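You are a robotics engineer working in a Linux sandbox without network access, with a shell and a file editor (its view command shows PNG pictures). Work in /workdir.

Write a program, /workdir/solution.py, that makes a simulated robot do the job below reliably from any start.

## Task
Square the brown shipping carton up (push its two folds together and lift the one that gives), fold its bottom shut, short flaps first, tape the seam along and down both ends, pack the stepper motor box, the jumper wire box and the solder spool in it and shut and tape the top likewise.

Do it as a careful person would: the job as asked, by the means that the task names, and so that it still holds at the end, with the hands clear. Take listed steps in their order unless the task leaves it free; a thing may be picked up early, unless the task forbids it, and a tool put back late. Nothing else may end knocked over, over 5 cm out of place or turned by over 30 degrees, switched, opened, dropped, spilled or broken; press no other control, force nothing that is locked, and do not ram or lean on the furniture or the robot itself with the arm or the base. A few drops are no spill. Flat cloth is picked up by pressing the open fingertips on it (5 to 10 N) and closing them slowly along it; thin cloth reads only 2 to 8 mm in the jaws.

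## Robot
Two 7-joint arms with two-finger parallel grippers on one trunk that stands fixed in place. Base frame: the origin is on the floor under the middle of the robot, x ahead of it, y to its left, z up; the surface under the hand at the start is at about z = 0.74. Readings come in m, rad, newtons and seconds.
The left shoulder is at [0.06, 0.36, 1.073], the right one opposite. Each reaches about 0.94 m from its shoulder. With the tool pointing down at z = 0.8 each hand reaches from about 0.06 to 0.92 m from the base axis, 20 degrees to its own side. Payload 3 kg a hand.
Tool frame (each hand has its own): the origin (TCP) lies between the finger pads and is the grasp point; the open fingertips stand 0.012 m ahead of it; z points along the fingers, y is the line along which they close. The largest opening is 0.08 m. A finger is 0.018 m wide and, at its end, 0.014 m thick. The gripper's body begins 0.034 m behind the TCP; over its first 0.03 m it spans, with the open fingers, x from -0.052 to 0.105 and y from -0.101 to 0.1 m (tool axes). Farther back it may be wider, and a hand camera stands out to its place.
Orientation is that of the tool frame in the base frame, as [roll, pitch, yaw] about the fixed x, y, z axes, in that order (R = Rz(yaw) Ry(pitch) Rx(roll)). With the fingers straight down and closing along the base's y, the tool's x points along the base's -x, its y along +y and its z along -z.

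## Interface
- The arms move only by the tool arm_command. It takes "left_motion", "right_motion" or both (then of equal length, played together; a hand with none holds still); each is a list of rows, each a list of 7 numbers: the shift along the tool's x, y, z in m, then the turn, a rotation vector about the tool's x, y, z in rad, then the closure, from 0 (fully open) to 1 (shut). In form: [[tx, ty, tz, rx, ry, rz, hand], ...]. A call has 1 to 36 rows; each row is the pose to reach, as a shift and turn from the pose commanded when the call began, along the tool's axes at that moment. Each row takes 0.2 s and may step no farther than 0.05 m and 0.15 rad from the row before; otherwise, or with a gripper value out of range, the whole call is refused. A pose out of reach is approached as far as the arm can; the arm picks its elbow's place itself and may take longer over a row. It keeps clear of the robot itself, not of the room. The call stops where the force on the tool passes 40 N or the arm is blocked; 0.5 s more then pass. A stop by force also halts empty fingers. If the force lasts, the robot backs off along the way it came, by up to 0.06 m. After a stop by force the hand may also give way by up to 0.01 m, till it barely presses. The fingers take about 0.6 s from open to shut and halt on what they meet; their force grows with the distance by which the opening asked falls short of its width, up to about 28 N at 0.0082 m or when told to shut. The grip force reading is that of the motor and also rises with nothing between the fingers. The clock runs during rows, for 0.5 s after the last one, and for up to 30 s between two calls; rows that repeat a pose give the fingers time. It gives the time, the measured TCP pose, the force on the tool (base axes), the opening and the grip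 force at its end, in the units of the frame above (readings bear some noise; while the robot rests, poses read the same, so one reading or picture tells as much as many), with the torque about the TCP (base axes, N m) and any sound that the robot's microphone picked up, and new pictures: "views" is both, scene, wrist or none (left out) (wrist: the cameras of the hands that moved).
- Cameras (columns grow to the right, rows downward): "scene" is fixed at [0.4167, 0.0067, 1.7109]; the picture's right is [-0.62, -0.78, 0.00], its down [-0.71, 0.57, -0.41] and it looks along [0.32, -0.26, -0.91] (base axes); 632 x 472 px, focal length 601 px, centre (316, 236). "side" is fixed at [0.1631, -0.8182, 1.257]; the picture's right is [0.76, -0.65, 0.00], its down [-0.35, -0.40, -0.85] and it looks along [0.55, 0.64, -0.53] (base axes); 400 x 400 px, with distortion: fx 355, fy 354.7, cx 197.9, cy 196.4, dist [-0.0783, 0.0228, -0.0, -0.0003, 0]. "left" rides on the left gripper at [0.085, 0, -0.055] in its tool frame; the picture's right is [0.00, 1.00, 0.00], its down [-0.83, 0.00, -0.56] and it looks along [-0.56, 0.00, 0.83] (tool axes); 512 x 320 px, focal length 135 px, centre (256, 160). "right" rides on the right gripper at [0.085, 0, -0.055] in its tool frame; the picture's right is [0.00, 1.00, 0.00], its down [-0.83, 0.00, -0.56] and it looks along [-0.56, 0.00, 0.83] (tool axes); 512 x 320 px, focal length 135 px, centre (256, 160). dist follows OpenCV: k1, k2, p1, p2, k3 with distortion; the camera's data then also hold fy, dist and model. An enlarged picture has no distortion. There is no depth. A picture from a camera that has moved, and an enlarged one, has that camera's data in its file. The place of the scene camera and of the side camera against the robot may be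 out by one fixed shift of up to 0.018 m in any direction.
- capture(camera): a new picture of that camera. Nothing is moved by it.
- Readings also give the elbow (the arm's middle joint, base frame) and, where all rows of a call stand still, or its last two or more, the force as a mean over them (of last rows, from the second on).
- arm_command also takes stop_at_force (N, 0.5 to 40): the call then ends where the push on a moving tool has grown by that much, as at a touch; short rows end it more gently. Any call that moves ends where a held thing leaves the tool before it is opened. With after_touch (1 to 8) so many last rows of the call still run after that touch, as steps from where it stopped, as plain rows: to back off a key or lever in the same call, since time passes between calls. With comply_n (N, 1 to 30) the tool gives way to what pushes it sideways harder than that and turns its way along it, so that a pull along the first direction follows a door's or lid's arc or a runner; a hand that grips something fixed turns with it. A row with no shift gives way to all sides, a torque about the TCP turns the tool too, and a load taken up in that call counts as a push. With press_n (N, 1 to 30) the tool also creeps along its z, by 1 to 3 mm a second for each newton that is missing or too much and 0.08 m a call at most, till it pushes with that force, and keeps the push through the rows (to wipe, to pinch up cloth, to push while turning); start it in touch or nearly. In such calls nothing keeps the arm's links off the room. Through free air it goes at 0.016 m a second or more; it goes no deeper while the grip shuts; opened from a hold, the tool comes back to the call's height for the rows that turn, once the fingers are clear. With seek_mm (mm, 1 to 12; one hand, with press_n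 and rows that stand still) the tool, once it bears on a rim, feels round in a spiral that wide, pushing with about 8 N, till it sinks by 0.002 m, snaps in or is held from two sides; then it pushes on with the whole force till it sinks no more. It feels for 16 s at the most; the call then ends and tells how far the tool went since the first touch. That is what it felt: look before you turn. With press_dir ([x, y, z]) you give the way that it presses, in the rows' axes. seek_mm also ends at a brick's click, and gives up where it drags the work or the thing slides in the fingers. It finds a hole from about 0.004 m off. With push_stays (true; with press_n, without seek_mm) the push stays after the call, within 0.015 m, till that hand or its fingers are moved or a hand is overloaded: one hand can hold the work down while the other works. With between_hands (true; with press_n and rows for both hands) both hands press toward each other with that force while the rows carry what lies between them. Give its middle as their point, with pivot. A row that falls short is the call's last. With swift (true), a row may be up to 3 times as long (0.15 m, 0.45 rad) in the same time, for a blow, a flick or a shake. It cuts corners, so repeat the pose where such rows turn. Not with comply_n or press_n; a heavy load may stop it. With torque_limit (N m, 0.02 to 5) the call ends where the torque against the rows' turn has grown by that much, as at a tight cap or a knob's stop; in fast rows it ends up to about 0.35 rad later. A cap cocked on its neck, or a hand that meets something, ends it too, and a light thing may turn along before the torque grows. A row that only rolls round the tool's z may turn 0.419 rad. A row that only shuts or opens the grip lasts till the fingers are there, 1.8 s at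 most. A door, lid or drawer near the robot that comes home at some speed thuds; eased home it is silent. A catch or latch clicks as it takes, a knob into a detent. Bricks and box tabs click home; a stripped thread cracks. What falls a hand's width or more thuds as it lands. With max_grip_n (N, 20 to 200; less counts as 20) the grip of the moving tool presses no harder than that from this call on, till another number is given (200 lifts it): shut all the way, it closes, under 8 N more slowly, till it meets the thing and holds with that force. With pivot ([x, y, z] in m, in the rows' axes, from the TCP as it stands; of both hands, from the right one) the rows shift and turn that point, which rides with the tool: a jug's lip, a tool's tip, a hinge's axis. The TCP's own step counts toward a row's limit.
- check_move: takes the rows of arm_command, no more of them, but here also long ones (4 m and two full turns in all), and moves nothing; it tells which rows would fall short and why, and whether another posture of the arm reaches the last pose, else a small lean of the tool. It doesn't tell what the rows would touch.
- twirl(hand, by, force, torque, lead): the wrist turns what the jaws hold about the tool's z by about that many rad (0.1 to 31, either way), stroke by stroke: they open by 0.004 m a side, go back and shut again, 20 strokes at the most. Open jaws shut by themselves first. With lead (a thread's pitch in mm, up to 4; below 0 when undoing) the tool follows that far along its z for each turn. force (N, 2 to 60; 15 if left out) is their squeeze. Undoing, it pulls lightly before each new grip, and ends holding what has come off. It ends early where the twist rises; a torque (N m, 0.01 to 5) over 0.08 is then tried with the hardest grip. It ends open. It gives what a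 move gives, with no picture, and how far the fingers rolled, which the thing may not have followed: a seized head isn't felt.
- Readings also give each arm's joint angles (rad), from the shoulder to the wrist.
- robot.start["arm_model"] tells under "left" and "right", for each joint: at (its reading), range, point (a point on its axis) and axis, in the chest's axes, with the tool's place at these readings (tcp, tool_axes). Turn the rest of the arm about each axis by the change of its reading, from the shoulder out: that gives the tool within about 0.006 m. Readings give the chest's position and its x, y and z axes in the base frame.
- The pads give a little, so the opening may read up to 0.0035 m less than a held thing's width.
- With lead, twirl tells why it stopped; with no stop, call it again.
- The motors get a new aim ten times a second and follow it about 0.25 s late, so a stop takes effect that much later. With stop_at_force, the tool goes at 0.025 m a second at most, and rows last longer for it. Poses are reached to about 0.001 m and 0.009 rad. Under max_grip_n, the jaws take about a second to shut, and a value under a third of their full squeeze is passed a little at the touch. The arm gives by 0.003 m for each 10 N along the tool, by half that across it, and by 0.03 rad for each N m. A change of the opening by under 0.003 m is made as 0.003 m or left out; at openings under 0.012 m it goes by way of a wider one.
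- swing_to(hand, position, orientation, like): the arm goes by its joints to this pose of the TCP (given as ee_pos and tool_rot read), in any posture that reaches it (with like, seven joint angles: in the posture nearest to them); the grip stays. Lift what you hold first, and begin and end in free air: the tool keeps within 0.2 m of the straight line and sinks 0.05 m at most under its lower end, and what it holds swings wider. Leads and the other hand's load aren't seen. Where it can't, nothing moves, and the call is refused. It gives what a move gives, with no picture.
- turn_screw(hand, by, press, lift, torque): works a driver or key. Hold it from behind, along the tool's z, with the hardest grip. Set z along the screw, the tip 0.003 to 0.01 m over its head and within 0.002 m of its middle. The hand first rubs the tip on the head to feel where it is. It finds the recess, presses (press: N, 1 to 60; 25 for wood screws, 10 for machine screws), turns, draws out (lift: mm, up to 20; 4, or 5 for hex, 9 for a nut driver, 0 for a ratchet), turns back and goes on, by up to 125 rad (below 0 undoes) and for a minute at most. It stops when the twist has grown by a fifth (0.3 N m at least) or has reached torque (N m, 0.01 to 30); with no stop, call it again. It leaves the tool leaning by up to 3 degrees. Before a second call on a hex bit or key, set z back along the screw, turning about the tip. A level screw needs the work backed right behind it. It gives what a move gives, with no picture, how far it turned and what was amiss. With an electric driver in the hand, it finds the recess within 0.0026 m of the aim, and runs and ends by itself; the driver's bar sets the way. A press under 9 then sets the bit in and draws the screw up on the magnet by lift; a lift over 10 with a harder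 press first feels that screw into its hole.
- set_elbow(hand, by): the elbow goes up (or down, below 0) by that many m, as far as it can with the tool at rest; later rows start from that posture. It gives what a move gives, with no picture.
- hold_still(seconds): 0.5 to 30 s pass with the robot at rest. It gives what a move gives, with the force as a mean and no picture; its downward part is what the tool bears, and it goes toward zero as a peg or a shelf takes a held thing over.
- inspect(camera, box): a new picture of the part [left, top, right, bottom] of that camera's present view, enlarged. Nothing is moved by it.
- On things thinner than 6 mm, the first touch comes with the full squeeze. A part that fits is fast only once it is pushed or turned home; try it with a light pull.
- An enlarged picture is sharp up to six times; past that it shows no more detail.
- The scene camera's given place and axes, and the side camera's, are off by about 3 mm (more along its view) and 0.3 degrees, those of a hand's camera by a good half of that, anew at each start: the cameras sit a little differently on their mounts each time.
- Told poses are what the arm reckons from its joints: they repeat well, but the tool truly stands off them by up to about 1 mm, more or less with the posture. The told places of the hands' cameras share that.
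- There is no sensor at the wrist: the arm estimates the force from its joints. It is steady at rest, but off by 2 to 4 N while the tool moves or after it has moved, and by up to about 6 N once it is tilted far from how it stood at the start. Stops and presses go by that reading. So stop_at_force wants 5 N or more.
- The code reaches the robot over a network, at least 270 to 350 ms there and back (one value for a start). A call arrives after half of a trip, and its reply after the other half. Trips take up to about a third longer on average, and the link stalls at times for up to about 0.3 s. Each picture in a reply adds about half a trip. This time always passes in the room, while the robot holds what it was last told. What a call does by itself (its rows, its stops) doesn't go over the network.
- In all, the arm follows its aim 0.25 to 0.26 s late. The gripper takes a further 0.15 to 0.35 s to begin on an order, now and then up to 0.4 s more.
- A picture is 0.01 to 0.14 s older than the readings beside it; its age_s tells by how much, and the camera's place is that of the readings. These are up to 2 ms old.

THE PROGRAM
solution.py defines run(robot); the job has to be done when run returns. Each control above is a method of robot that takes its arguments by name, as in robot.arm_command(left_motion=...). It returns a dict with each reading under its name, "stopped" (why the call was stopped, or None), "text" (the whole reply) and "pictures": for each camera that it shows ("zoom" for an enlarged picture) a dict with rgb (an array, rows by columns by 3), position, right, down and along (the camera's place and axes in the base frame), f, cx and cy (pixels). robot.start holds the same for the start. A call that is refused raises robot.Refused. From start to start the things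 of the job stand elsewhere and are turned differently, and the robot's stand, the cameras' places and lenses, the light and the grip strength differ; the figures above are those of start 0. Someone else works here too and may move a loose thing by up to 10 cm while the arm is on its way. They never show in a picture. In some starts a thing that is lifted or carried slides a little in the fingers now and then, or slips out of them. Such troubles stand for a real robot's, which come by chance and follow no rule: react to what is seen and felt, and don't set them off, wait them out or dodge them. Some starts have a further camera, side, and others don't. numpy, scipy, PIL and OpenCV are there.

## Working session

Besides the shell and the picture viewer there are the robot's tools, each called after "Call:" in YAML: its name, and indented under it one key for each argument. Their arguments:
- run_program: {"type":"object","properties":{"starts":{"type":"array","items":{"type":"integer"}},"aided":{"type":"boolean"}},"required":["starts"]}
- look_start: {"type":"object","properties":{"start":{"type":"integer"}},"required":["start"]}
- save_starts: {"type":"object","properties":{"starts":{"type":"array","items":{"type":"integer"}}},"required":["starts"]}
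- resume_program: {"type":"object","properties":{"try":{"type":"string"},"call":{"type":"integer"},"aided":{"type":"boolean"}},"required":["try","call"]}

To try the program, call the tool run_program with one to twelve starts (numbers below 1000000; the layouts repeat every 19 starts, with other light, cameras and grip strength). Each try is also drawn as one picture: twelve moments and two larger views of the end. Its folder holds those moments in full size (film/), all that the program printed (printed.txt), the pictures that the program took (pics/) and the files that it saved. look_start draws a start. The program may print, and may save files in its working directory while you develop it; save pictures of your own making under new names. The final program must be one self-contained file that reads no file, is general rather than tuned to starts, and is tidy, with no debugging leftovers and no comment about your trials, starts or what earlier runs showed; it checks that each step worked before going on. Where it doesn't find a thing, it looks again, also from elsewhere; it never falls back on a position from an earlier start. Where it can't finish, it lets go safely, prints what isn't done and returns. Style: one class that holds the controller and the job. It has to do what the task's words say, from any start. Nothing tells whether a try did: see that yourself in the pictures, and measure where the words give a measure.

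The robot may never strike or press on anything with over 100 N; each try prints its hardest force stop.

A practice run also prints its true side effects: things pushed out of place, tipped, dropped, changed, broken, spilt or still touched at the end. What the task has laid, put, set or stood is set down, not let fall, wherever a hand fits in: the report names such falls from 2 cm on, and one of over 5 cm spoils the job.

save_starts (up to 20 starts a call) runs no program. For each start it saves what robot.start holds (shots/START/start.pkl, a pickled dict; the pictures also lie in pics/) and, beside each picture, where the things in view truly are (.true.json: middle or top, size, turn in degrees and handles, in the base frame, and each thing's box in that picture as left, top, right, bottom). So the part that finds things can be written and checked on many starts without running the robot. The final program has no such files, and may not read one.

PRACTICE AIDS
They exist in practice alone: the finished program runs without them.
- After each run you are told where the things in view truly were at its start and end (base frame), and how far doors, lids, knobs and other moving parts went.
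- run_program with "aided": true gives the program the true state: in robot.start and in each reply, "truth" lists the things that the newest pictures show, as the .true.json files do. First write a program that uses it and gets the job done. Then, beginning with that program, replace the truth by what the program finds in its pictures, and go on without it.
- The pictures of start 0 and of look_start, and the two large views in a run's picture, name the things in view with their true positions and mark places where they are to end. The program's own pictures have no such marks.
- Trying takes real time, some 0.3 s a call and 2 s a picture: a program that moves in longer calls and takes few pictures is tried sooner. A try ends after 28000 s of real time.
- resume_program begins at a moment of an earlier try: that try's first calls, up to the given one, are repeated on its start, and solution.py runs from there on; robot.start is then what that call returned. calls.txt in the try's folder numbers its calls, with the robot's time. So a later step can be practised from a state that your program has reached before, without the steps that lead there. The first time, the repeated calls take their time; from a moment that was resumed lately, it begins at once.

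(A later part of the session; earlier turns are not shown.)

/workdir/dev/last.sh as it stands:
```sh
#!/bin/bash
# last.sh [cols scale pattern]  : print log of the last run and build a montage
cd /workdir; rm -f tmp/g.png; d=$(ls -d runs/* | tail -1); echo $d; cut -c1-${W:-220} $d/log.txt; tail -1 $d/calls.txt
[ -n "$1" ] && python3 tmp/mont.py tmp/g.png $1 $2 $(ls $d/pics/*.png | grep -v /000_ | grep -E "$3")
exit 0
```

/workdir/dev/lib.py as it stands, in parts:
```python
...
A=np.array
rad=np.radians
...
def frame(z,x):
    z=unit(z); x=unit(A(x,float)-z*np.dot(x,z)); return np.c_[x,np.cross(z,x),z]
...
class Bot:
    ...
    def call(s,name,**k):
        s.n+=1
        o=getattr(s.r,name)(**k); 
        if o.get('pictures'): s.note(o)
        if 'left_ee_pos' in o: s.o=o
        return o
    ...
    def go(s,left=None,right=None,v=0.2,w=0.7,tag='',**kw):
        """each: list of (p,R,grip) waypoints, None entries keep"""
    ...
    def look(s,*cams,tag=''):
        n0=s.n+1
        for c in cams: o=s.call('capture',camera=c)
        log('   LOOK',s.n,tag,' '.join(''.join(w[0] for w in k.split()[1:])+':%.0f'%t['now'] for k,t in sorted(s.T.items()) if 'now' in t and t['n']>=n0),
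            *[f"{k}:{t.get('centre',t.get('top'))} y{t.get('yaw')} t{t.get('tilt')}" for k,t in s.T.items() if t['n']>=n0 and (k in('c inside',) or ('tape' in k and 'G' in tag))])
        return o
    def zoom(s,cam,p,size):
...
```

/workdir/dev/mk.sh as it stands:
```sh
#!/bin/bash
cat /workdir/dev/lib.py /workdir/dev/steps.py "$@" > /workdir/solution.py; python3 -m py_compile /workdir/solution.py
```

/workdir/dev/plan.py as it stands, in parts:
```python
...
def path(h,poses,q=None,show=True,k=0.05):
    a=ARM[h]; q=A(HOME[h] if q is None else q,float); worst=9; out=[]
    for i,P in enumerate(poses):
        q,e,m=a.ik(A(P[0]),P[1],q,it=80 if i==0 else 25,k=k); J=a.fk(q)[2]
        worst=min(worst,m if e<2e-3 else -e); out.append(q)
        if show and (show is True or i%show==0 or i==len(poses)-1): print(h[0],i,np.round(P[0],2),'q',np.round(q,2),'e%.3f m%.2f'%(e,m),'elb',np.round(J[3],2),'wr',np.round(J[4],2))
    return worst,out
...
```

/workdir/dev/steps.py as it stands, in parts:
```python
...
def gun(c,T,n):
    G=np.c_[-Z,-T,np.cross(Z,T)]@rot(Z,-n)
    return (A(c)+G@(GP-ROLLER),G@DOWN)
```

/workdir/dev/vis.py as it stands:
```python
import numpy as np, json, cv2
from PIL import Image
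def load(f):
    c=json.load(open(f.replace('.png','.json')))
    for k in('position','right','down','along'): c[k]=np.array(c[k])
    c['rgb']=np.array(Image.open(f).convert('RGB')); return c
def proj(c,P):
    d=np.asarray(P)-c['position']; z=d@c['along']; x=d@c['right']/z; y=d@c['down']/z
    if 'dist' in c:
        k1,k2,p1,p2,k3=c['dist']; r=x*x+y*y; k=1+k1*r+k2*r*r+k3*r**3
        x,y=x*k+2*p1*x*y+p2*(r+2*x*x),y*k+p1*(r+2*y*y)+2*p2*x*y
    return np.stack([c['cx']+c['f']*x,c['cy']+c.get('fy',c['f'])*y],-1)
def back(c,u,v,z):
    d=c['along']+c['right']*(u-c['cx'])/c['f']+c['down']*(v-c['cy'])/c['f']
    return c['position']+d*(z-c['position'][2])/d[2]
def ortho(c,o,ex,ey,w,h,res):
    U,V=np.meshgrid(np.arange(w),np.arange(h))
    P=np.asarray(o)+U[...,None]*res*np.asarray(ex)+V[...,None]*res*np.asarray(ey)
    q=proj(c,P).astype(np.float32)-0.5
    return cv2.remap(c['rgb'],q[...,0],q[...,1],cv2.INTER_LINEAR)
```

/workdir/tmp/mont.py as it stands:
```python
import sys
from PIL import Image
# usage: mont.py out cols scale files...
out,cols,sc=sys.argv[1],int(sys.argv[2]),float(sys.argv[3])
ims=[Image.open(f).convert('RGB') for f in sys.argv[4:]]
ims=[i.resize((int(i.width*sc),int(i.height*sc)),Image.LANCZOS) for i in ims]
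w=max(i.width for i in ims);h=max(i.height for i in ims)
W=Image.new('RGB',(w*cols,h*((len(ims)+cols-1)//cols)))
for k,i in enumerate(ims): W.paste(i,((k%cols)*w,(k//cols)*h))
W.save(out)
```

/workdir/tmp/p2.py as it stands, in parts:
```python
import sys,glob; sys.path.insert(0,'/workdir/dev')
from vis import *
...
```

Call:
resume_program:
  try: "024_start2"
  call: 127
  aided: true

```text
start 2: the program ran to its end; ended at 279 s after 16 calls; force stops 0; side effects: spares carton back bottom is still touched; spares carton front bottom is still touched; spares gun is still touched; picture: runs/027_start2/film.png
truly, at the start (base frame, m): brown shipping carton middle [0.562, -0.084, 0.742], turned -93.0 degrees; stepper motor box middle [0.848, -0.01, 0.764], turned 120.0 degrees; brown shipping carton inside top [0.518, -0.081, 0.818], turned -93.0 degrees; jumper wire box middle [0.636, 0.107, 0.755], turned 81.0 degrees; solder spool middle [0.813, 0.095, 0.755], turned 72.0 degrees; brown shipping carton back wall middle [0.553, -0.233, 0.751], turned to 178.0 degrees (shut 90.0, open 0.0); brown shipping carton right wall middle [0.551, -0.269, 0.744], turned to 2.0 degrees (shut 90.0, open 0.0); brown shipping carton back top flap middle [0.642, -0.238, 0.751], turned to 0.0 degrees (shut 90.0, open 0.0); brown shipping carton back bottom flap middle [0.465, -0.228, 0.751], turned to 0.0 degrees (shut 90.0, open 0.0); brown shipping carton right bottom flap middle [0.467, -0.264, 0.744], turned to -0.0 degrees (shut 90.0, open 0.0); purple resistor block middle [0.712, 0.418, 0.765], turned -90.0 degrees; brown shipping carton front top flap middle [0.651, -0.089, 0.742], turned to 0.0 degrees (shut 90.0, open 0.0); brown shipping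 carton left wall middle [0.564, -0.049, 0.748], turned to 2.0 degrees (shut 90.0, open 0.0); brown shipping carton front bottom flap middle [0.473, -0.079, 0.742], turned to 0.0 degrees (shut 90.0, open 0.0); brown shipping carton left top flap middle [0.649, -0.053, 0.748], turned to 0.0 degrees (shut 90.0, open 0.0); blue resistor block middle [0.782, 0.418, 0.765], turned -90.0 degrees
truly, at the end (base frame, m): brown shipping carton middle [0.633, -0.142, 0.866], turned 0.0 degrees; stepper motor box middle [0.848, -0.01, 0.764], turned 120.0 degrees; brown shipping carton inside top [0.634, -0.065, 0.911], turned 0.0 degrees; jumper wire box middle [0.8, 0.22, 0.755], turned 81.0 degrees; solder spool middle [0.813, 0.095, 0.755], turned 72.0 degrees; brown shipping carton left bottom flap middle [0.563, -0.067, 0.913], turned to 90.9 degrees (shut 90.0, open 0.0); brown shipping carton left wall middle [0.525, -0.065, 0.866], turned to 87.4 degrees (shut 90.0, open 0.0); red tape gun middle [0.663, -0.065, 1.076], turned 1.0 degrees; brown shipping carton front bottom flap middle [0.634, -0.104, 0.917], turned to 90.3 degrees (shut 90.0, open 0.0); brown shipping carton back bottom flap middle [0.64, -0.027, 0.917], turned to 90.3 degrees (shut 90.0, open 0.0); brown shipping carton back wall middle [0.64, 0.012, 0.866], turned to 92.6 degrees (shut 90.0, open 0.0); brown shipping carton left top flap middle [0.525, -0.065, 0.781], turned to 0.0 degrees (shut 90.0, open 0.0); brown shipping carton right bottom flap middle [0.711, -0.064, 0.913], turned to 90.2 degrees (shut 90.0, open 0.0); brown shipping carton front top flap middle [0.634, -0.141, 0.778], turned to 1.2 degrees (shut 90.0, open 0.0); brown shipping carton right wall middle [0.749, -0.065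, 0.866], turned to 87.4 degrees (shut 90.0, open 0.0)
truly, parts that move: brown shipping carton back wall turns from 90 (shut) to 0 (open) degrees: 178 at the start, 92.6 to 178 on the way, 92.6 at the end; brown shipping carton right wall turns from 90 (shut) to 0 (open) degrees: 2 at the start, 2 to 87.4 on the way, 87.4 at the end; brown shipping carton back top flap turns from 90 (shut) to 0 (open) degrees: 0 at the start, 0 to 0 on the way, 0 at the end; brown shipping carton back bottom flap turns from 90 (shut) to 0 (open) degrees: 0 at the start, 0 to 90.3 on the way, 90.3 at the end; brown shipping carton right bottom flap turns from 90 (shut) to 0 (open) degrees: -0 at the start, -0 to 90.2 on the way, 90.2 at the end; brown shipping carton front top flap turns from 90 (shut) to 0 (open) degrees: 0 at the start, 0 to 1.2 on the way, 1.2 at the end; brown shipping carton left wall turns from 90 (shut) to 0 (open) degrees: 2 at the start, 2 to 87.4 on the way, 87.4 at the end; brown shipping carton front bottom flap turns from 90 (shut) to 0 (open) degrees: 0 at the start, 0 to 90.3 on the way, 90.3 at the end
```

```bash
cd /workdir; W=400 dev/last.sh 3 0.9 'zoom'
```

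```text
runs/027_start2
#1 t260 a0 r p[ 0.7989 -0.0654  1.0457] e[-0.6  0.1  0.2] er0.7 F[2.5, -0.2, -4.9] gap0.0221 g24.7
#2 t261 a r p[ 0.7926 -0.0668  1.0464] e[ 1.1 -1.3  0.9] er0.6 F[5.6, -0.5, -6.0] gap0.0221 g25.4
#3 t262 a r p[ 0.7887 -0.0668  1.0463] e[ 1.2 -1.3  0.8] er0.7 F[6.8, -0.2, -5.3] gap0.0224 g24.6
#4 t263 a r p[ 0.7845 -0.0666  1.0462] e[ 1.  -1.1  0.7] er0.8 F[6.2, -0.3, -4.7] gap0.0227 g24.5
#5 t264 a r p[ 0.7805 -0.0666  1.0458] e[ 1.  -1.1  0.3] er0.8 F[6.8, -1.3, -4.6] gap0.023 g25.2
#6 t266 b r p[ 0.781  -0.0672  1.0704] e[ 1.5 -1.7 -0.1] er0.5 F[4.9, 0.7, -5.1] gap0.023 g25.0
    !! ['heard: rip']
#7 t268 c r p[ 0.7807 -0.0668  1.0958] e[ 1.2 -1.3  0.3] er0.5 F[3.9, 0.7, -4.1] gap0.023 g24.6
    !! ['heard: rip']
#9 t272 d r p[ 0.6859 -0.0667  1.1002] e[ 1.3 -1.2  2.6] er0.3 F[5.2, -1.5, -2.0] gap0.0224 g25.2
    !! ['heard: rip']
#11 t275 e r p[ 0.6547 -0.0658  1.1024] e[ 0.1 -0.3  4.8] er0.4 F[1.6, -0.3, 1.7] gap0.023 g25.1
#13 t277 f r p[ 0.6246 -0.0655  1.1025] e[-0.   0.   4.9] er0.5 F[1.7, -0.8, 1.6] gap0.023 g24.9
    !! ['heard: rip']
   LOOK 16 G bbf:90 bw:93 fbf:90 ftf:1 lbf:91 ltf:0 lw:87 rbf:90 rw:87 c inside:[0.634, -0.065, 0.911] y0.0 tNone red tape gun:[0.663, -0.065, 1.076] y1.0 t90
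[('red tape gun', {'name': 'red tape gun', 'centre': [0.663, -0.065, 1.076], 'size': [0.307, 0.125, 0.058], 'yaw': 1.0, 'tilt': 90, 'foot_top_z': [0.914, 1.238], 'handles': [[0.597, -0.066, 1.144]], 'n': 16})]
143 278.4 s capture
```

View /workdir/tmp/g.png

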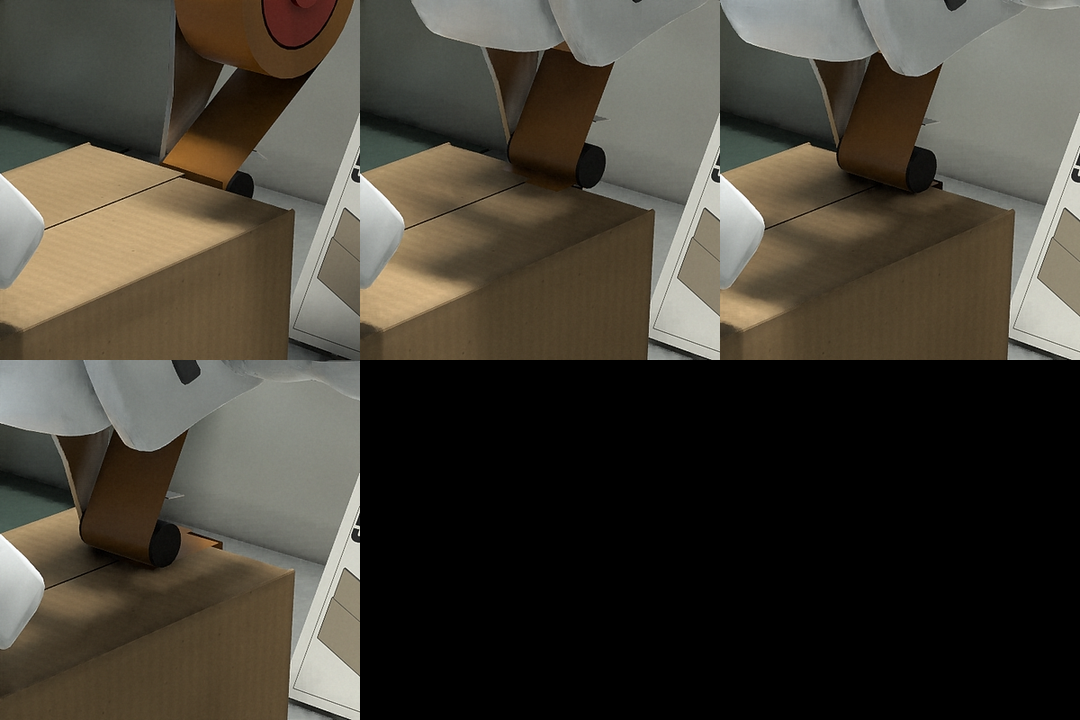

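```bash
cd /workdir; cat > dev/e12.py <<'E'
def run(robot):
    b=Bot(robot)
    c=A([.634,-.0655,.9185]); T=-X
    e=A([.7505,-.0655,.9185]); f=A([.5235,-.0655,.9185])
    b.cmd['right']=gun(e-X*0.06+Z*0.007,T,-30)
    b.go(left=(b.cmd['left'][0]+A([-.02,0,.03]),),v=0.05,tag='lift')
    b.look('side')
    R=frame([0,-np.sin(rad(35)),-np.cos(rad(35))],Y)
    p=c+A([0.02,.068,.015])
    b.go(left=[(A([.5,.1,1.0]),),(p+A([0,.06,.05]),R,0),(p+Z*0.01,)],tag='+')
    b.go(left=(p-Z*0.006,),v=0.02,tag='hold')
    b.go(right=gun(f+X*0.06+Z*0.007,T,-30),v=0.05,tag='g')
    b.zoom('side',c,0.3); b.look('side',tag='G')
    b.go(right=gun(f+Z*0.007,T,-40),v=0.05,tag='h')
    b.go(right=[gun(f+(-X*np.sin(rad(a))*0.004+Z*np.cos(rad(a))*0.007),T,-40-a/4) for a in range(10,91,10)],v=0.03,w=0.4,tag='i')
    b.go(right=gun(f-X*0.004-Z*0.03,T,-62),v=0.03,tag='j')
    b.go(right=gun(f-X*0.004-Z*0.06,T,-62),v=0.03,tag='+k')
    b.zoom('side',f,0.3); b.look('side','scene',tag='G')
E
dev/mk.sh dev/e12.py
```

```text
(no output)
```

Call:
resume_program:
  try: "027_start2"
  call: 143
  aided: true

```text
start 2: the program ran to its end; ended at 305 s after 15 calls; force stops 0; side effects: spares carton back bottom is still touched; spares gun is still touched; picture: runs/028_start2/film.png
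truly, at the start (base frame, m): brown shipping carton middle [0.562, -0.084, 0.742], turned -93.0 degrees; stepper motor box middle [0.848, -0.01, 0.764], turned 120.0 degrees; brown shipping carton inside top [0.518, -0.081, 0.818], turned -93.0 degrees; jumper wire box middle [0.636, 0.107, 0.755], turned 81.0 degrees; solder spool middle [0.813, 0.095, 0.755], turned 72.0 degrees; brown shipping carton back wall middle [0.553, -0.233, 0.751], turned to 178.0 degrees (shut 90.0, open 0.0); brown shipping carton right wall middle [0.551, -0.269, 0.744], turned to 2.0 degrees (shut 90.0, open 0.0); brown shipping carton back top flap middle [0.642, -0.238, 0.751], turned to 0.0 degrees (shut 90.0, open 0.0); brown shipping carton back bottom flap middle [0.465, -0.228, 0.751], turned to 0.0 degrees (shut 90.0, open 0.0); brown shipping carton right bottom flap middle [0.467, -0.264, 0.744], turned to -0.0 degrees (shut 90.0, open 0.0); purple resistor block middle [0.712, 0.418, 0.765], turned -90.0 degrees; brown shipping carton front top flap middle [0.651, -0.089, 0.742], turned to 0.0 degrees (shut 90.0, open 0.0); brown shipping carton left wall middle [0.564, -0.049, 0.748], turned to 2.0 degrees (shut 90.0, open 0.0); brown shipping carton front bottom flap middle [0.473, -0.079, 0.742], turned to 0.0 degrees (shut 90.0, open 0.0); brown shipping carton left top flap middle [0.649, -0.053, 0.748], turned to 0.0 degrees (shut 90.0, open 0.0); blue resistor block middle [0.782, 0.418, 0.765], turned -90.0 degrees
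truly, at the end (base frame, m): brown shipping carton middle [0.633, -0.143, 0.866], turned 0.0 degrees; stepper motor box middle [0.848, -0.01, 0.764], turned 120.0 degrees; brown shipping carton inside top [0.634, -0.067, 0.911], turned 0.0 degrees; jumper wire box middle [0.8, 0.22, 0.755], turned 81.0 degrees; brown shipping carton back bottom flap middle [0.64, -0.028, 0.917], turned to 90.3 degrees (shut 90.0, open 0.0); brown shipping carton back wall middle [0.64, 0.01, 0.866], turned to 92.6 degrees (shut 90.0, open 0.0); red tape gun middle [0.418, -0.065, 0.991], turned 1.0 degrees; brown shipping carton right bottom flap middle [0.711, -0.065, 0.913], turned to 90.2 degrees (shut 90.0, open 0.0); brown shipping carton front bottom flap middle [0.633, -0.105, 0.917], turned to 90.3 degrees (shut 90.0, open 0.0); brown shipping carton left bottom flap middle [0.563, -0.068, 0.913], turned to 90.9 degrees (shut 90.0, open 0.0); brown shipping carton right wall middle [0.749, -0.067, 0.866], turned to 87.4 degrees (shut 90.0, open 0.0); brown shipping carton left wall middle [0.525, -0.066, 0.866], turned to 87.4 degrees (shut 90.0, open 0.0); brown shipping carton left top flap middle [0.525, -0.066, 0.782], turned to 0.0 degrees (shut 90.0, open 0.0); brown shipping carton front top flap middle [0.633, -0.142, 0.778], turned to 2.1 degrees (shut 90.0, open 0.0); leaflet middle [1.01, -0.223, 0.873], turned -90.0 degrees
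truly, parts that move: brown shipping carton back wall turns from 90 (shut) to 0 (open) degrees: 178 at the start, 92.6 to 178 on the way, 92.6 at the end; brown shipping carton right wall turns from 90 (shut) to 0 (open) degrees: 2 at the start, 2 to 87.4 on the way, 87.4 at the end; brown shipping carton back top flap turns from 90 (shut) to 0 (open) degrees: 0 at the start, 0 to 0 on the way, 0 at the end; brown shipping carton back bottom flap turns from 90 (shut) to 0 (open) degrees: 0 at the start, 0 to 90.3 on the way, 90.3 at the end; brown shipping carton right bottom flap turns from 90 (shut) to 0 (open) degrees: -0 at the start, -0 to 90.2 on the way, 90.2 at the end; brown shipping carton front top flap turns from 90 (shut) to 0 (open) degrees: 0 at the start, 0 to 2.2 on the way, 2.1 at the end; brown shipping carton left wall turns from 90 (shut) to 0 (open) degrees: 2 at the start, 2 to 87.4 on the way, 87.4 at the end; brown shipping carton front bottom flap turns from 90 (shut) to 0 (open) degrees: 0 at the start, 0 to 90.3 on the way, 90.3 at the end
```

```bash
cd /workdir; W=400 dev/last.sh 3 0.9 'zoom|side'
```

```text
runs/028_start2
#1 t280 lift l p[ 0.53   -0.0645  0.9546] e[ 0.2  0.8 -9. ] er0.6 F[-0.2, 0.0, -1.4] gap0.0522 g0.1
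   LOOK 2  bbf:90 bw:93 fbf:90 ftf:0 lbf:91 ltf:0 lw:87 rbf:90 rw:87 c inside:[0.634, -0.064, 0.911] y0.0 tNone
#3 t287 + l p[0.6542 0.0038 0.9346] e[ 0.2  1.3 -8.9] er0.6 F[-1.1, 0.3, 1.6] gap0.08 g0.1 M[-0.29, -0.08, -0.03] q[-0.62  1.26  1.34  1.78 -0.91  0.78 -0.69]
#4 t288 hold l p[0.6541 0.0032 0.9334] e[0.1 0.7 5.9] er0.4 F[-5.6, 1.5, 31.2] gap0.0797 g0.1
#5 t292 g r p[ 0.517  -0.0664  1.1028] e[-0.6 -0.9  5.2] er0.2 F[2.6, -0.6, 1.5] gap0.023 g25.5
    !! ['heard: rip, rip']
   LOOK 8 G bbf:90 bw:93 fbf:90 ftf:2 lbf:91 ltf:0 lw:87 rbf:90 rw:87 c inside:[0.634, -0.067, 0.911] y0.0 tNone red tape gun:[0.556, -0.066, 1.076] y1.0 t90
#9 t296 h r p[ 0.428  -0.0663  1.0894] e[-0.7 -0.8  5.8] er0.5 F[1.6, -0.4, -0.4] gap0.0227 g25.0
    !! ['heard: rip, rip']
#10 t300 i r p[ 0.3704 -0.0664  1.0356] e[-1.1 -0.9  7.3] er0.7 F[-0.6, 0.3, 3.0] gap0.0227 g24.7
#11 t302 j r p[ 0.3712 -0.0659  1.0075] e[-1.2 -0.4  8. ] er1.3 F[2.0, 0.5, 4.6] gap0.0262 g25.4
    !! ['heard: rip']
#12 t304 +k r p[ 0.3702 -0.0657  0.9771] e[-2.2 -0.2  7.6] er2.0 F[0.7, -0.1, 4.1] gap0.0307 g25.4 M[0.26, -1.73, 0.23] q[-0.34  0.    0.64  2.78  1.85  1.47 -0.77]
   LOOK 15 G bbf:90 bw:93 fbf:90 ftf:2 lbf:91 ltf:0 lw:87 rbf:90 rw:87 c inside:[0.634, -0.067, 0.911] y0.0 tNone red tape gun:[0.418, -0.065, 0.991] y1.0 t90
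158 305.0 s capture
```

View /workdir/tmp/g.png

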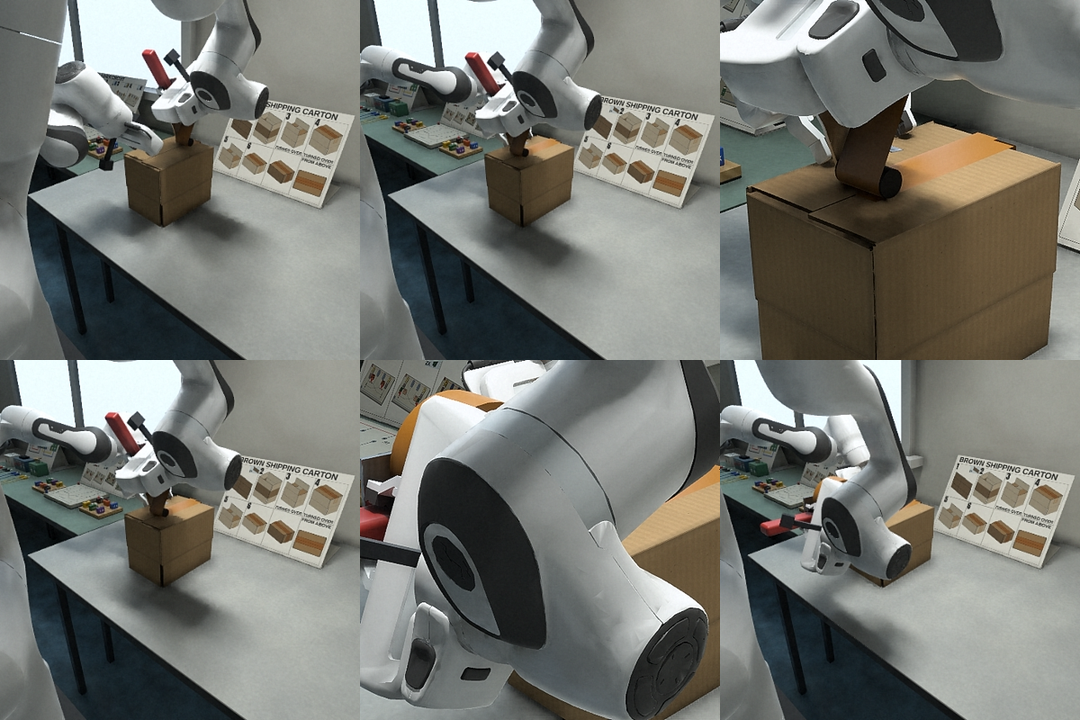

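```bash
cd /workdir; cat > dev/e13.py <<'E'
def run(robot):
    b=Bot(robot)
    c=A([.634,-.0655,.9185]); T=-X
    e=A([.7505,-.0655,.9185]); f=A([.5235,-.0655,.9185])
    b.cmd['right']=gun(f+Z*0.007,T,-40)
    b.go(right=[gun(f+(-X*np.sin(rad(a))*0.013+Z*np.cos(rad(a))*0.008),T,-40-a/6) for a in range(10,91,10)],v=0.03,w=0.4,tag='+i')
    b.go(right=gun(f-X*0.012-Z*0.01,T,-55),v=0.03,tag='+j')
    b.go(right=gun(f-X*0.009-Z*0.02,T,-55),v=0.03,tag='+j')
    b.go(right=gun(f-X*0.009-Z*0.04,T,-55),v=0.03,tag='+j')
    b.go(right=gun(f-X*0.009-Z*0.06,T,-55),v=0.03,tag='+k')
    b.look('right')
    for n in(-45,-38,-32,-26):
        b.go(right=gun(f-X*(0.009+max(0,n+38)*0.0004)-Z*0.06,T,n),v=0.03,w=0.3,tag='+n%d'%n)
    b.look('right')
    b.go(right=gun(f-X*0.03-Z*0.06,T,-26),v=0.03,tag='+off')
    b.go(right=gun(f-X*0.06-Z*0.06,T,-26),v=0.03,tag='+off')
    b.look('right')
    b.go(right=gun(f-X*0.06-Y*0.1+Z*0.1,T,-26),v=0.1,tag='+off')
    b.zoom('side',f,0.3); b.look('side','scene',tag='G')
E
dev/mk.sh dev/e13.py
```

```text
(no output)
```

Call:
resume_program:
  try: "028_start2"
  call: 152
  aided: true

```text
start 2: the program ran to its end; ended at 322 s after 19 calls; force stops 0; side effects: spares carton back bottom is still touched; spares gun is still touched; picture: runs/029_start2/film.png
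truly, at the start (base frame, m): brown shipping carton middle [0.562, -0.084, 0.742], turned -93.0 degrees; stepper motor box middle [0.848, -0.01, 0.764], turned 120.0 degrees; brown shipping carton inside top [0.518, -0.081, 0.818], turned -93.0 degrees; jumper wire box middle [0.636, 0.107, 0.755], turned 81.0 degrees; solder spool middle [0.813, 0.095, 0.755], turned 72.0 degrees; brown shipping carton back wall middle [0.553, -0.233, 0.751], turned to 178.0 degrees (shut 90.0, open 0.0); brown shipping carton right wall middle [0.551, -0.269, 0.744], turned to 2.0 degrees (shut 90.0, open 0.0); brown shipping carton back top flap middle [0.642, -0.238, 0.751], turned to 0.0 degrees (shut 90.0, open 0.0); brown shipping carton back bottom flap middle [0.465, -0.228, 0.751], turned to 0.0 degrees (shut 90.0, open 0.0); brown shipping carton right bottom flap middle [0.467, -0.264, 0.744], turned to -0.0 degrees (shut 90.0, open 0.0); purple resistor block middle [0.712, 0.418, 0.765], turned -90.0 degrees; brown shipping carton front top flap middle [0.651, -0.089, 0.742], turned to 0.0 degrees (shut 90.0, open 0.0); brown shipping carton left wall middle [0.564, -0.049, 0.748], turned to 2.0 degrees (shut 90.0, open 0.0); brown shipping carton front bottom flap middle [0.473, -0.079, 0.742], turned to 0.0 degrees (shut 90.0, open 0.0); brown shipping carton left top flap middle [0.649, -0.053, 0.748], turned to 0.0 degrees (shut 90.0, open 0.0); blue resistor block middle [0.782, 0.418, 0.765], turned -90.0 degrees
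truly, at the end (base frame, m): brown shipping carton middle [0.634, -0.143, 0.866], turned 0.0 degrees; stepper motor box middle [0.848, -0.01, 0.764], turned 120.0 degrees; brown shipping carton inside top [0.634, -0.067, 0.911], turned 0.0 degrees; jumper wire box middle [0.8, 0.22, 0.755], turned 81.0 degrees; brown shipping carton back bottom flap middle [0.64, -0.028, 0.917], turned to 90.3 degrees (shut 90.0, open 0.0); brown shipping carton back wall middle [0.641, 0.01, 0.866], turned to 92.6 degrees (shut 90.0, open 0.0); red tape gun middle [0.444, -0.168, 1.166], turned -3.0 degrees; brown shipping carton right bottom flap middle [0.711, -0.065, 0.913], turned to 90.2 degrees (shut 90.0, open 0.0); brown shipping carton front bottom flap middle [0.634, -0.105, 0.917], turned to 90.3 degrees (shut 90.0, open 0.0); brown shipping carton left bottom flap middle [0.563, -0.068, 0.913], turned to 90.9 degrees (shut 90.0, open 0.0); brown shipping carton left wall middle [0.525, -0.066, 0.866], turned to 87.4 degrees (shut 90.0, open 0.0); brown shipping carton left top flap middle [0.525, -0.066, 0.782], turned to 0.0 degrees (shut 90.0, open 0.0); brown shipping carton front top flap middle [0.634, -0.142, 0.778], turned to 2.0 degrees (shut 90.0, open 0.0); leaflet middle [1.01, -0.223, 0.873], turned -90.0 degrees
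truly, parts that move: brown shipping carton back wall turns from 90 (shut) to 0 (open) degrees: 178 at the start, 92.5 to 178 on the way, 92.6 at the end; brown shipping carton right wall turns from 90 (shut) to 0 (open) degrees: 2 at the start, 2 to 2 on the way, 2 at the end; brown shipping carton back top flap turns from 90 (shut) to 0 (open) degrees: 0 at the start, 0 to 0 on the way, 0 at the end; brown shipping carton back bottom flap turns from 90 (shut) to 0 (open) degrees: 0 at the start, 0 to 90.3 on the way, 90.3 at the end; brown shipping carton right bottom flap turns from 90 (shut) to 0 (open) degrees: -0 at the start, -0 to 90.2 on the way, 90.2 at the end; brown shipping carton front top flap turns from 90 (shut) to 0 (open) degrees: 0 at the start, 0 to 2.2 on the way, 2 at the end; brown shipping carton left wall turns from 90 (shut) to 0 (open) degrees: 2 at the start, 2 to 87.5 on the way, 87.4 at the end; brown shipping carton front bottom flap turns from 90 (shut) to 0 (open) degrees: 0 at the start, 0 to 90.3 on the way, 90.3 at the end
```

```bash
cd /workdir; W=170 dev/last.sh 3 0.8 'zoom|side|right'
```

```text
runs/029_start2
#1 t300 +i r p[ 0.3773 -0.0663  1.0523] e[-0.7 -0.8  5.7] er1.0 F[0.6, 0.6, -4.9] gap0.0221 g25.0 M[0.34, 0.1, 0.37] q[-0.32 -0.3   0.62  2.81  1.9   1.56 -0.34]
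#2 t301 +j r p[ 0.3777 -0.0665  1.0427] e[-1.3 -1.   6.1] er1.0 F[1.5, -0.6, -3.4] gap0.0221 g24.5 M[0.2, 0.0, 0.46] q[-0.32 -0.26  0.62  2.8   1.89  1.55 -0.37]
#3 t302 +j r p[ 0.3808 -0.0665  1.0316] e[-1.2 -1.   5. ] er1.0 F[1.7, 0.2, -6.0] gap0.0221 g24.8 M[0.39, 0.08, 0.31] q[-0.33 -0.21  0.63  2.79  1.88  1.54 -0.41]
#4 t304 +j r p[ 0.3811 -0.0663  1.0123] e[-0.9 -0.8  5.7] er1.0 F[1.1, -1.1, -4.4] gap0.0221 g24.7 M[0.27, 0.2, 0.27] q[-0.34 -0.13  0.63  2.78  1.86  1.51 -0.48]
#5 t306 +k r p[ 0.3808 -0.0667  0.9922] e[-1.2 -1.2  5.6] er1.0 F[1.4, -0.2, -3.9] gap0.0221 g24.1 M[-0.02, 0.19, 0.23] q[-0.34 -0.04  0.63  2.77  1.85  1.48 -0.55]
   LOOK 6  bbf:90 bw:93 fbf:90 ftf:2 lbf:91 ltf:0 lw:87 rbf:90 c inside:[0.634, -0.067, 0.911] y0.0 tNone
#7 t308 +n-45 r p[ 0.4048 -0.0666  1.0134] e[-1.5 -1.1  5.7] er0.9 F[0.1, -0.8, -5.5] gap0.0221 g24.7 M[0.46, 0.13, 0.31] q[-0.34 -0.06  0.62  2.71  1.83  1.48 -0.3 ]
#8 t310 +n-38 r p[ 0.423  -0.0662  1.0252] e[-2.3 -0.7  5.4] er0.9 F[-2.6, -0.3, -3.4] gap0.0221 g24.8 M[0.18, 0.19, 0.17] q[-0.35 -0.05  0.61  2.66  1.81  1.47 -0.13]
    !! ['heard: snap']
#9 t312 +n-32 r p[ 0.4368 -0.0654  1.0344] e[-3.4  0.1  6.2] er1.5 F[-6.8, 0.9, -0.2] gap0.0221 g24.5 M[0.19, 0.47, 0.19] q[-0.35 -0.04  0.6   2.62  1.8   1.46  0.01]
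#10 t313 +n-26 r p[ 0.452  -0.0647  1.0433] e[-4.   0.8  8.5] er1.6 F[-11.7, -0.5, 8.4] gap0.0227 g25.0 M[0.15, 0.43, 0.15] q[-0.35 -0.02  0.59  2.58  1.78  1.45  0.14]
   LOOK 11  bbf:90 bw:93 fbf:90 ftf:2 lbf:91 ltf:0 lw:87 rbf:90 c inside:[0.634, -0.066, 0.911] y0.0 tNone
#12 t315 +off r p[ 0.4391 -0.0665  1.0397] e[-0.7 -1.   4.9] er0.7 F[1.4, -0.6, -4.3] gap0.0227 g24.9 M[0.21, 0.1, 0.22] q[-0.34 -0.05  0.59  2.62  1.8   1.47  0.12]
#13 t317 +off r p[ 0.4088 -0.0659  1.0396] e[-1.  -0.4  4.8] er0.6 F[0.9, -0.9, -4.6] gap0.0227 g25.4 M[0.28, 0.11, 0.2] q[-0.32 -0.14  0.59  2.71  1.84  1.5   0.11]
   LOOK 14  bbf:90 bw:93 fbf:90 ftf:2 lbf:91 ltf:0 lw:87 rbf:90 c inside:[0.634, -0.067, 0.911] y0.0 tNone
#15 t320 +off r p[ 0.4106 -0.1672  1.1999] e[ 0.8 -1.7  5.1] er0.6 F[2.2, -0.6, -5.3] gap0.0224 g24.9 M[0.33, -0.19, 0.32] q[-0.45 -0.56  0.34  2.68  1.64  1.81  0.55]
   LOOK 19 G bbf:90 bw:93 fbf:90 ftf:2 lbf:91 ltf:0 lw:87 rbf:90 c inside:[0.634, -0.067, 0.911] y0.0 tNone red tape gun:[0.444, -0.168, 1.166] y-3.0 t89
171 321.9 s capture
```

View /workdir/tmp/g.png

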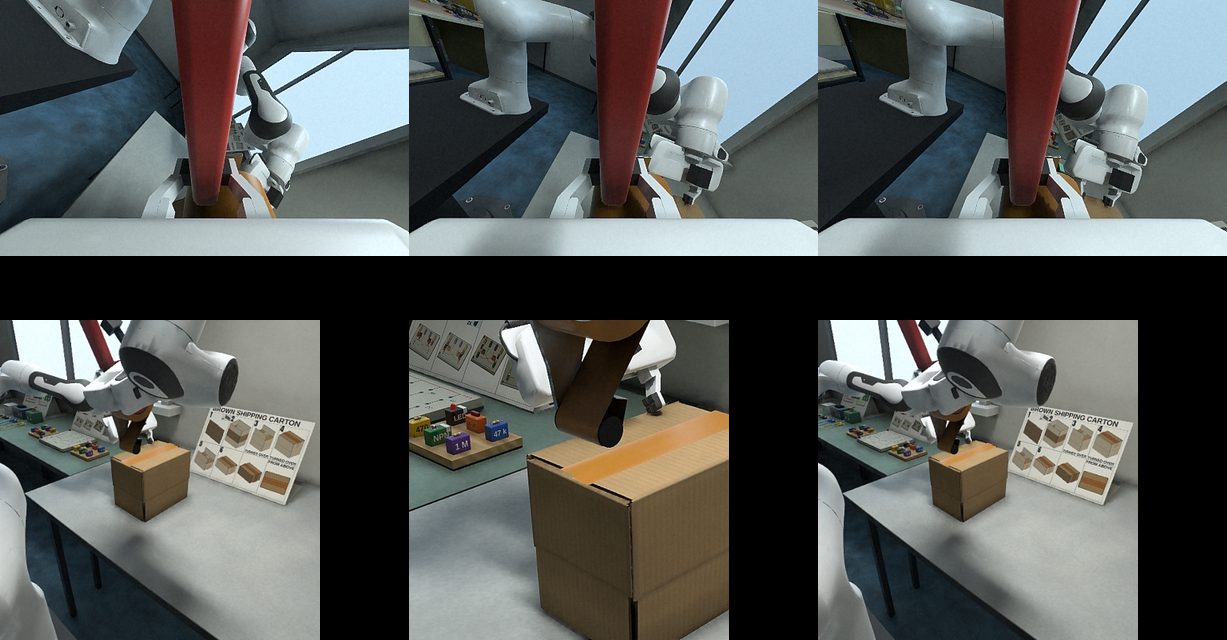

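```bash
cd /workdir
cat > tmp/lay.py <<'E'
import sys,pickle,json,glob; sys.path.insert(0,'/workdir/dev')
from vis import *
ims=[]
for s in range(19):
    S=pickle.load(open(f'/workdir/shots/{s}/start.pkl','rb'))
    T={}
    for f in glob.glob(f'/workdir/shots/{s}/pics/*.true.json'):
        for t in json.load(open(f))['things']: T[t['name']]=t
    g=T.get('red tape gun',{}); l=T.get('leaflet',{})
    print(s,S['chest position'],S['chest axes'][0],'z',T['brown shipping carton']['foot_top_z'][0] if 'brown shipping carton' in T else None,'gun',g.get('handles'),g.get('yaw'),'leaf',l.get('centre'),l.get('yaw'), 'side' in S['pictures'])
    c=load(f'/workdir/shots/{s}/pics/000_scene.png'); res=0.005
    im=ortho(c,[1.15,0.5,0.74],[0,-1,0],[-1,0,0],280,185,res).copy()
    P=lambda x,y:(int((0.5-y)/res),int((1.15-x)/res))
    cv2.rectangle(im,P(.705,.10),P(.455,-.27),(255,0,255),1); cv2.putText(im,str(s),(2,14),0,.5,(255,255,0),1)
    ims.append(im)
ims.append(ims[0]*0)
Image.fromarray(np.vstack([np.hstack(ims[i*4:i*4+4]) for i in range(5)])).save('/workdir/tmp/g.png')
E
python3 tmp/lay.py
```

```text
0 [0.0001, 0.0, 1.0729] [1.0, 0.0004, 0.0] z None gun None None leaf None None True
1 [0.0, -0.0001, 1.073] [1.0, 0.0004, 0.0] z None gun [[0.549, -0.62, 0.769]] 12.0 leaf None None True
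2 [-0.0001, -0.0002, 1.073] [1.0, 0.0004, 0.0] z 0.74 gun None None leaf None None True
3 [0.0, -0.0002, 1.0731] [1.0, 0.0004, 0.0] z 0.74 gun None None leaf None None True
4 [-0.0, 0.0001, 1.0731] [1.0, 0.0004, 0.0] z None gun [[0.581, -0.714, 0.769]] 20.0 leaf [0.936, -0.28, 0.873] -90.0 True
5 [0.0001, -0.0, 1.0729] [1.0, 0.0004, 0.0] z None gun None None leaf None None True
6 [0.0001, 0.0, 1.073] [1.0, 0.0004, 0.0] z 0.74 gun [[0.553, -0.532, 0.769]] 10.0 leaf None None True
7 [-0.0001, -0.0002, 1.073] [1.0, 0.0004, 0.0] z None gun [[0.651, -0.552, 0.769]] 13.0 leaf None None True
8 [0.0, -0.0001, 1.0731] [1.0, 0.0004, 0.0] z None gun None None leaf None None True
9 [-0.0001, -0.0002, 1.0731] [1.0, 0.0004, 0.0] z 0.74 gun [[0.5, -0.484, 0.769]] 11.0 leaf [0.902, -0.071, 0.873] -86.0 True
10 [0.0, 0.0001, 1.0729] [1.0, 0.0004, 0.0] z 0.74 gun [[0.478, -0.628, 0.769]] 18.0 leaf None None True
11 [0.0, -0.0, 1.0731] [1.0, 0.0004, 0.0] z None gun [[0.615, -0.537, 0.769]] 8.0 leaf None None True
12 [-0.0, -0.0001, 1.0731] [1.0, 0.0004, 0.0] z None gun [[0.516, -0.647, 0.769]] -11.0 leaf [0.926, -0.257, 0.873] -93.0 True
13 [0.0, 0.0001, 1.0731] [1.0, 0.0004, 0.0] z None gun None None leaf [0.952, -0.238, 0.873] -87.0 True
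14 [-0.0, 0.0, 1.0728] [1.0, 0.0004, 0.0] z 0.74 gun [[0.565, -0.696, 0.769]] 27.0 leaf None None True
15 [-0.0, 0.0001, 1.0731] [1.0, 0.0, 0.0] z 0.74 gun [[0.565, -0.56, 0.769]] -13.0 leaf None None True
16 [0.0002, 0.0, 1.073] [1.0, 0.0004, 0.0] z 0.74 gun None None leaf [0.972, -0.175, 0.873] -75.0 True
17 [-0.0003, -0.0001, 1.0729] [1.0, 0.0004, 0.0] z None gun [[0.61, -0.608, 0.769]] 12.0 leaf None None True
18 [-0.0, 0.0, 1.0728] [1.0, 0.0004, 0.0] z 0.74 gun None None leaf None None True
```

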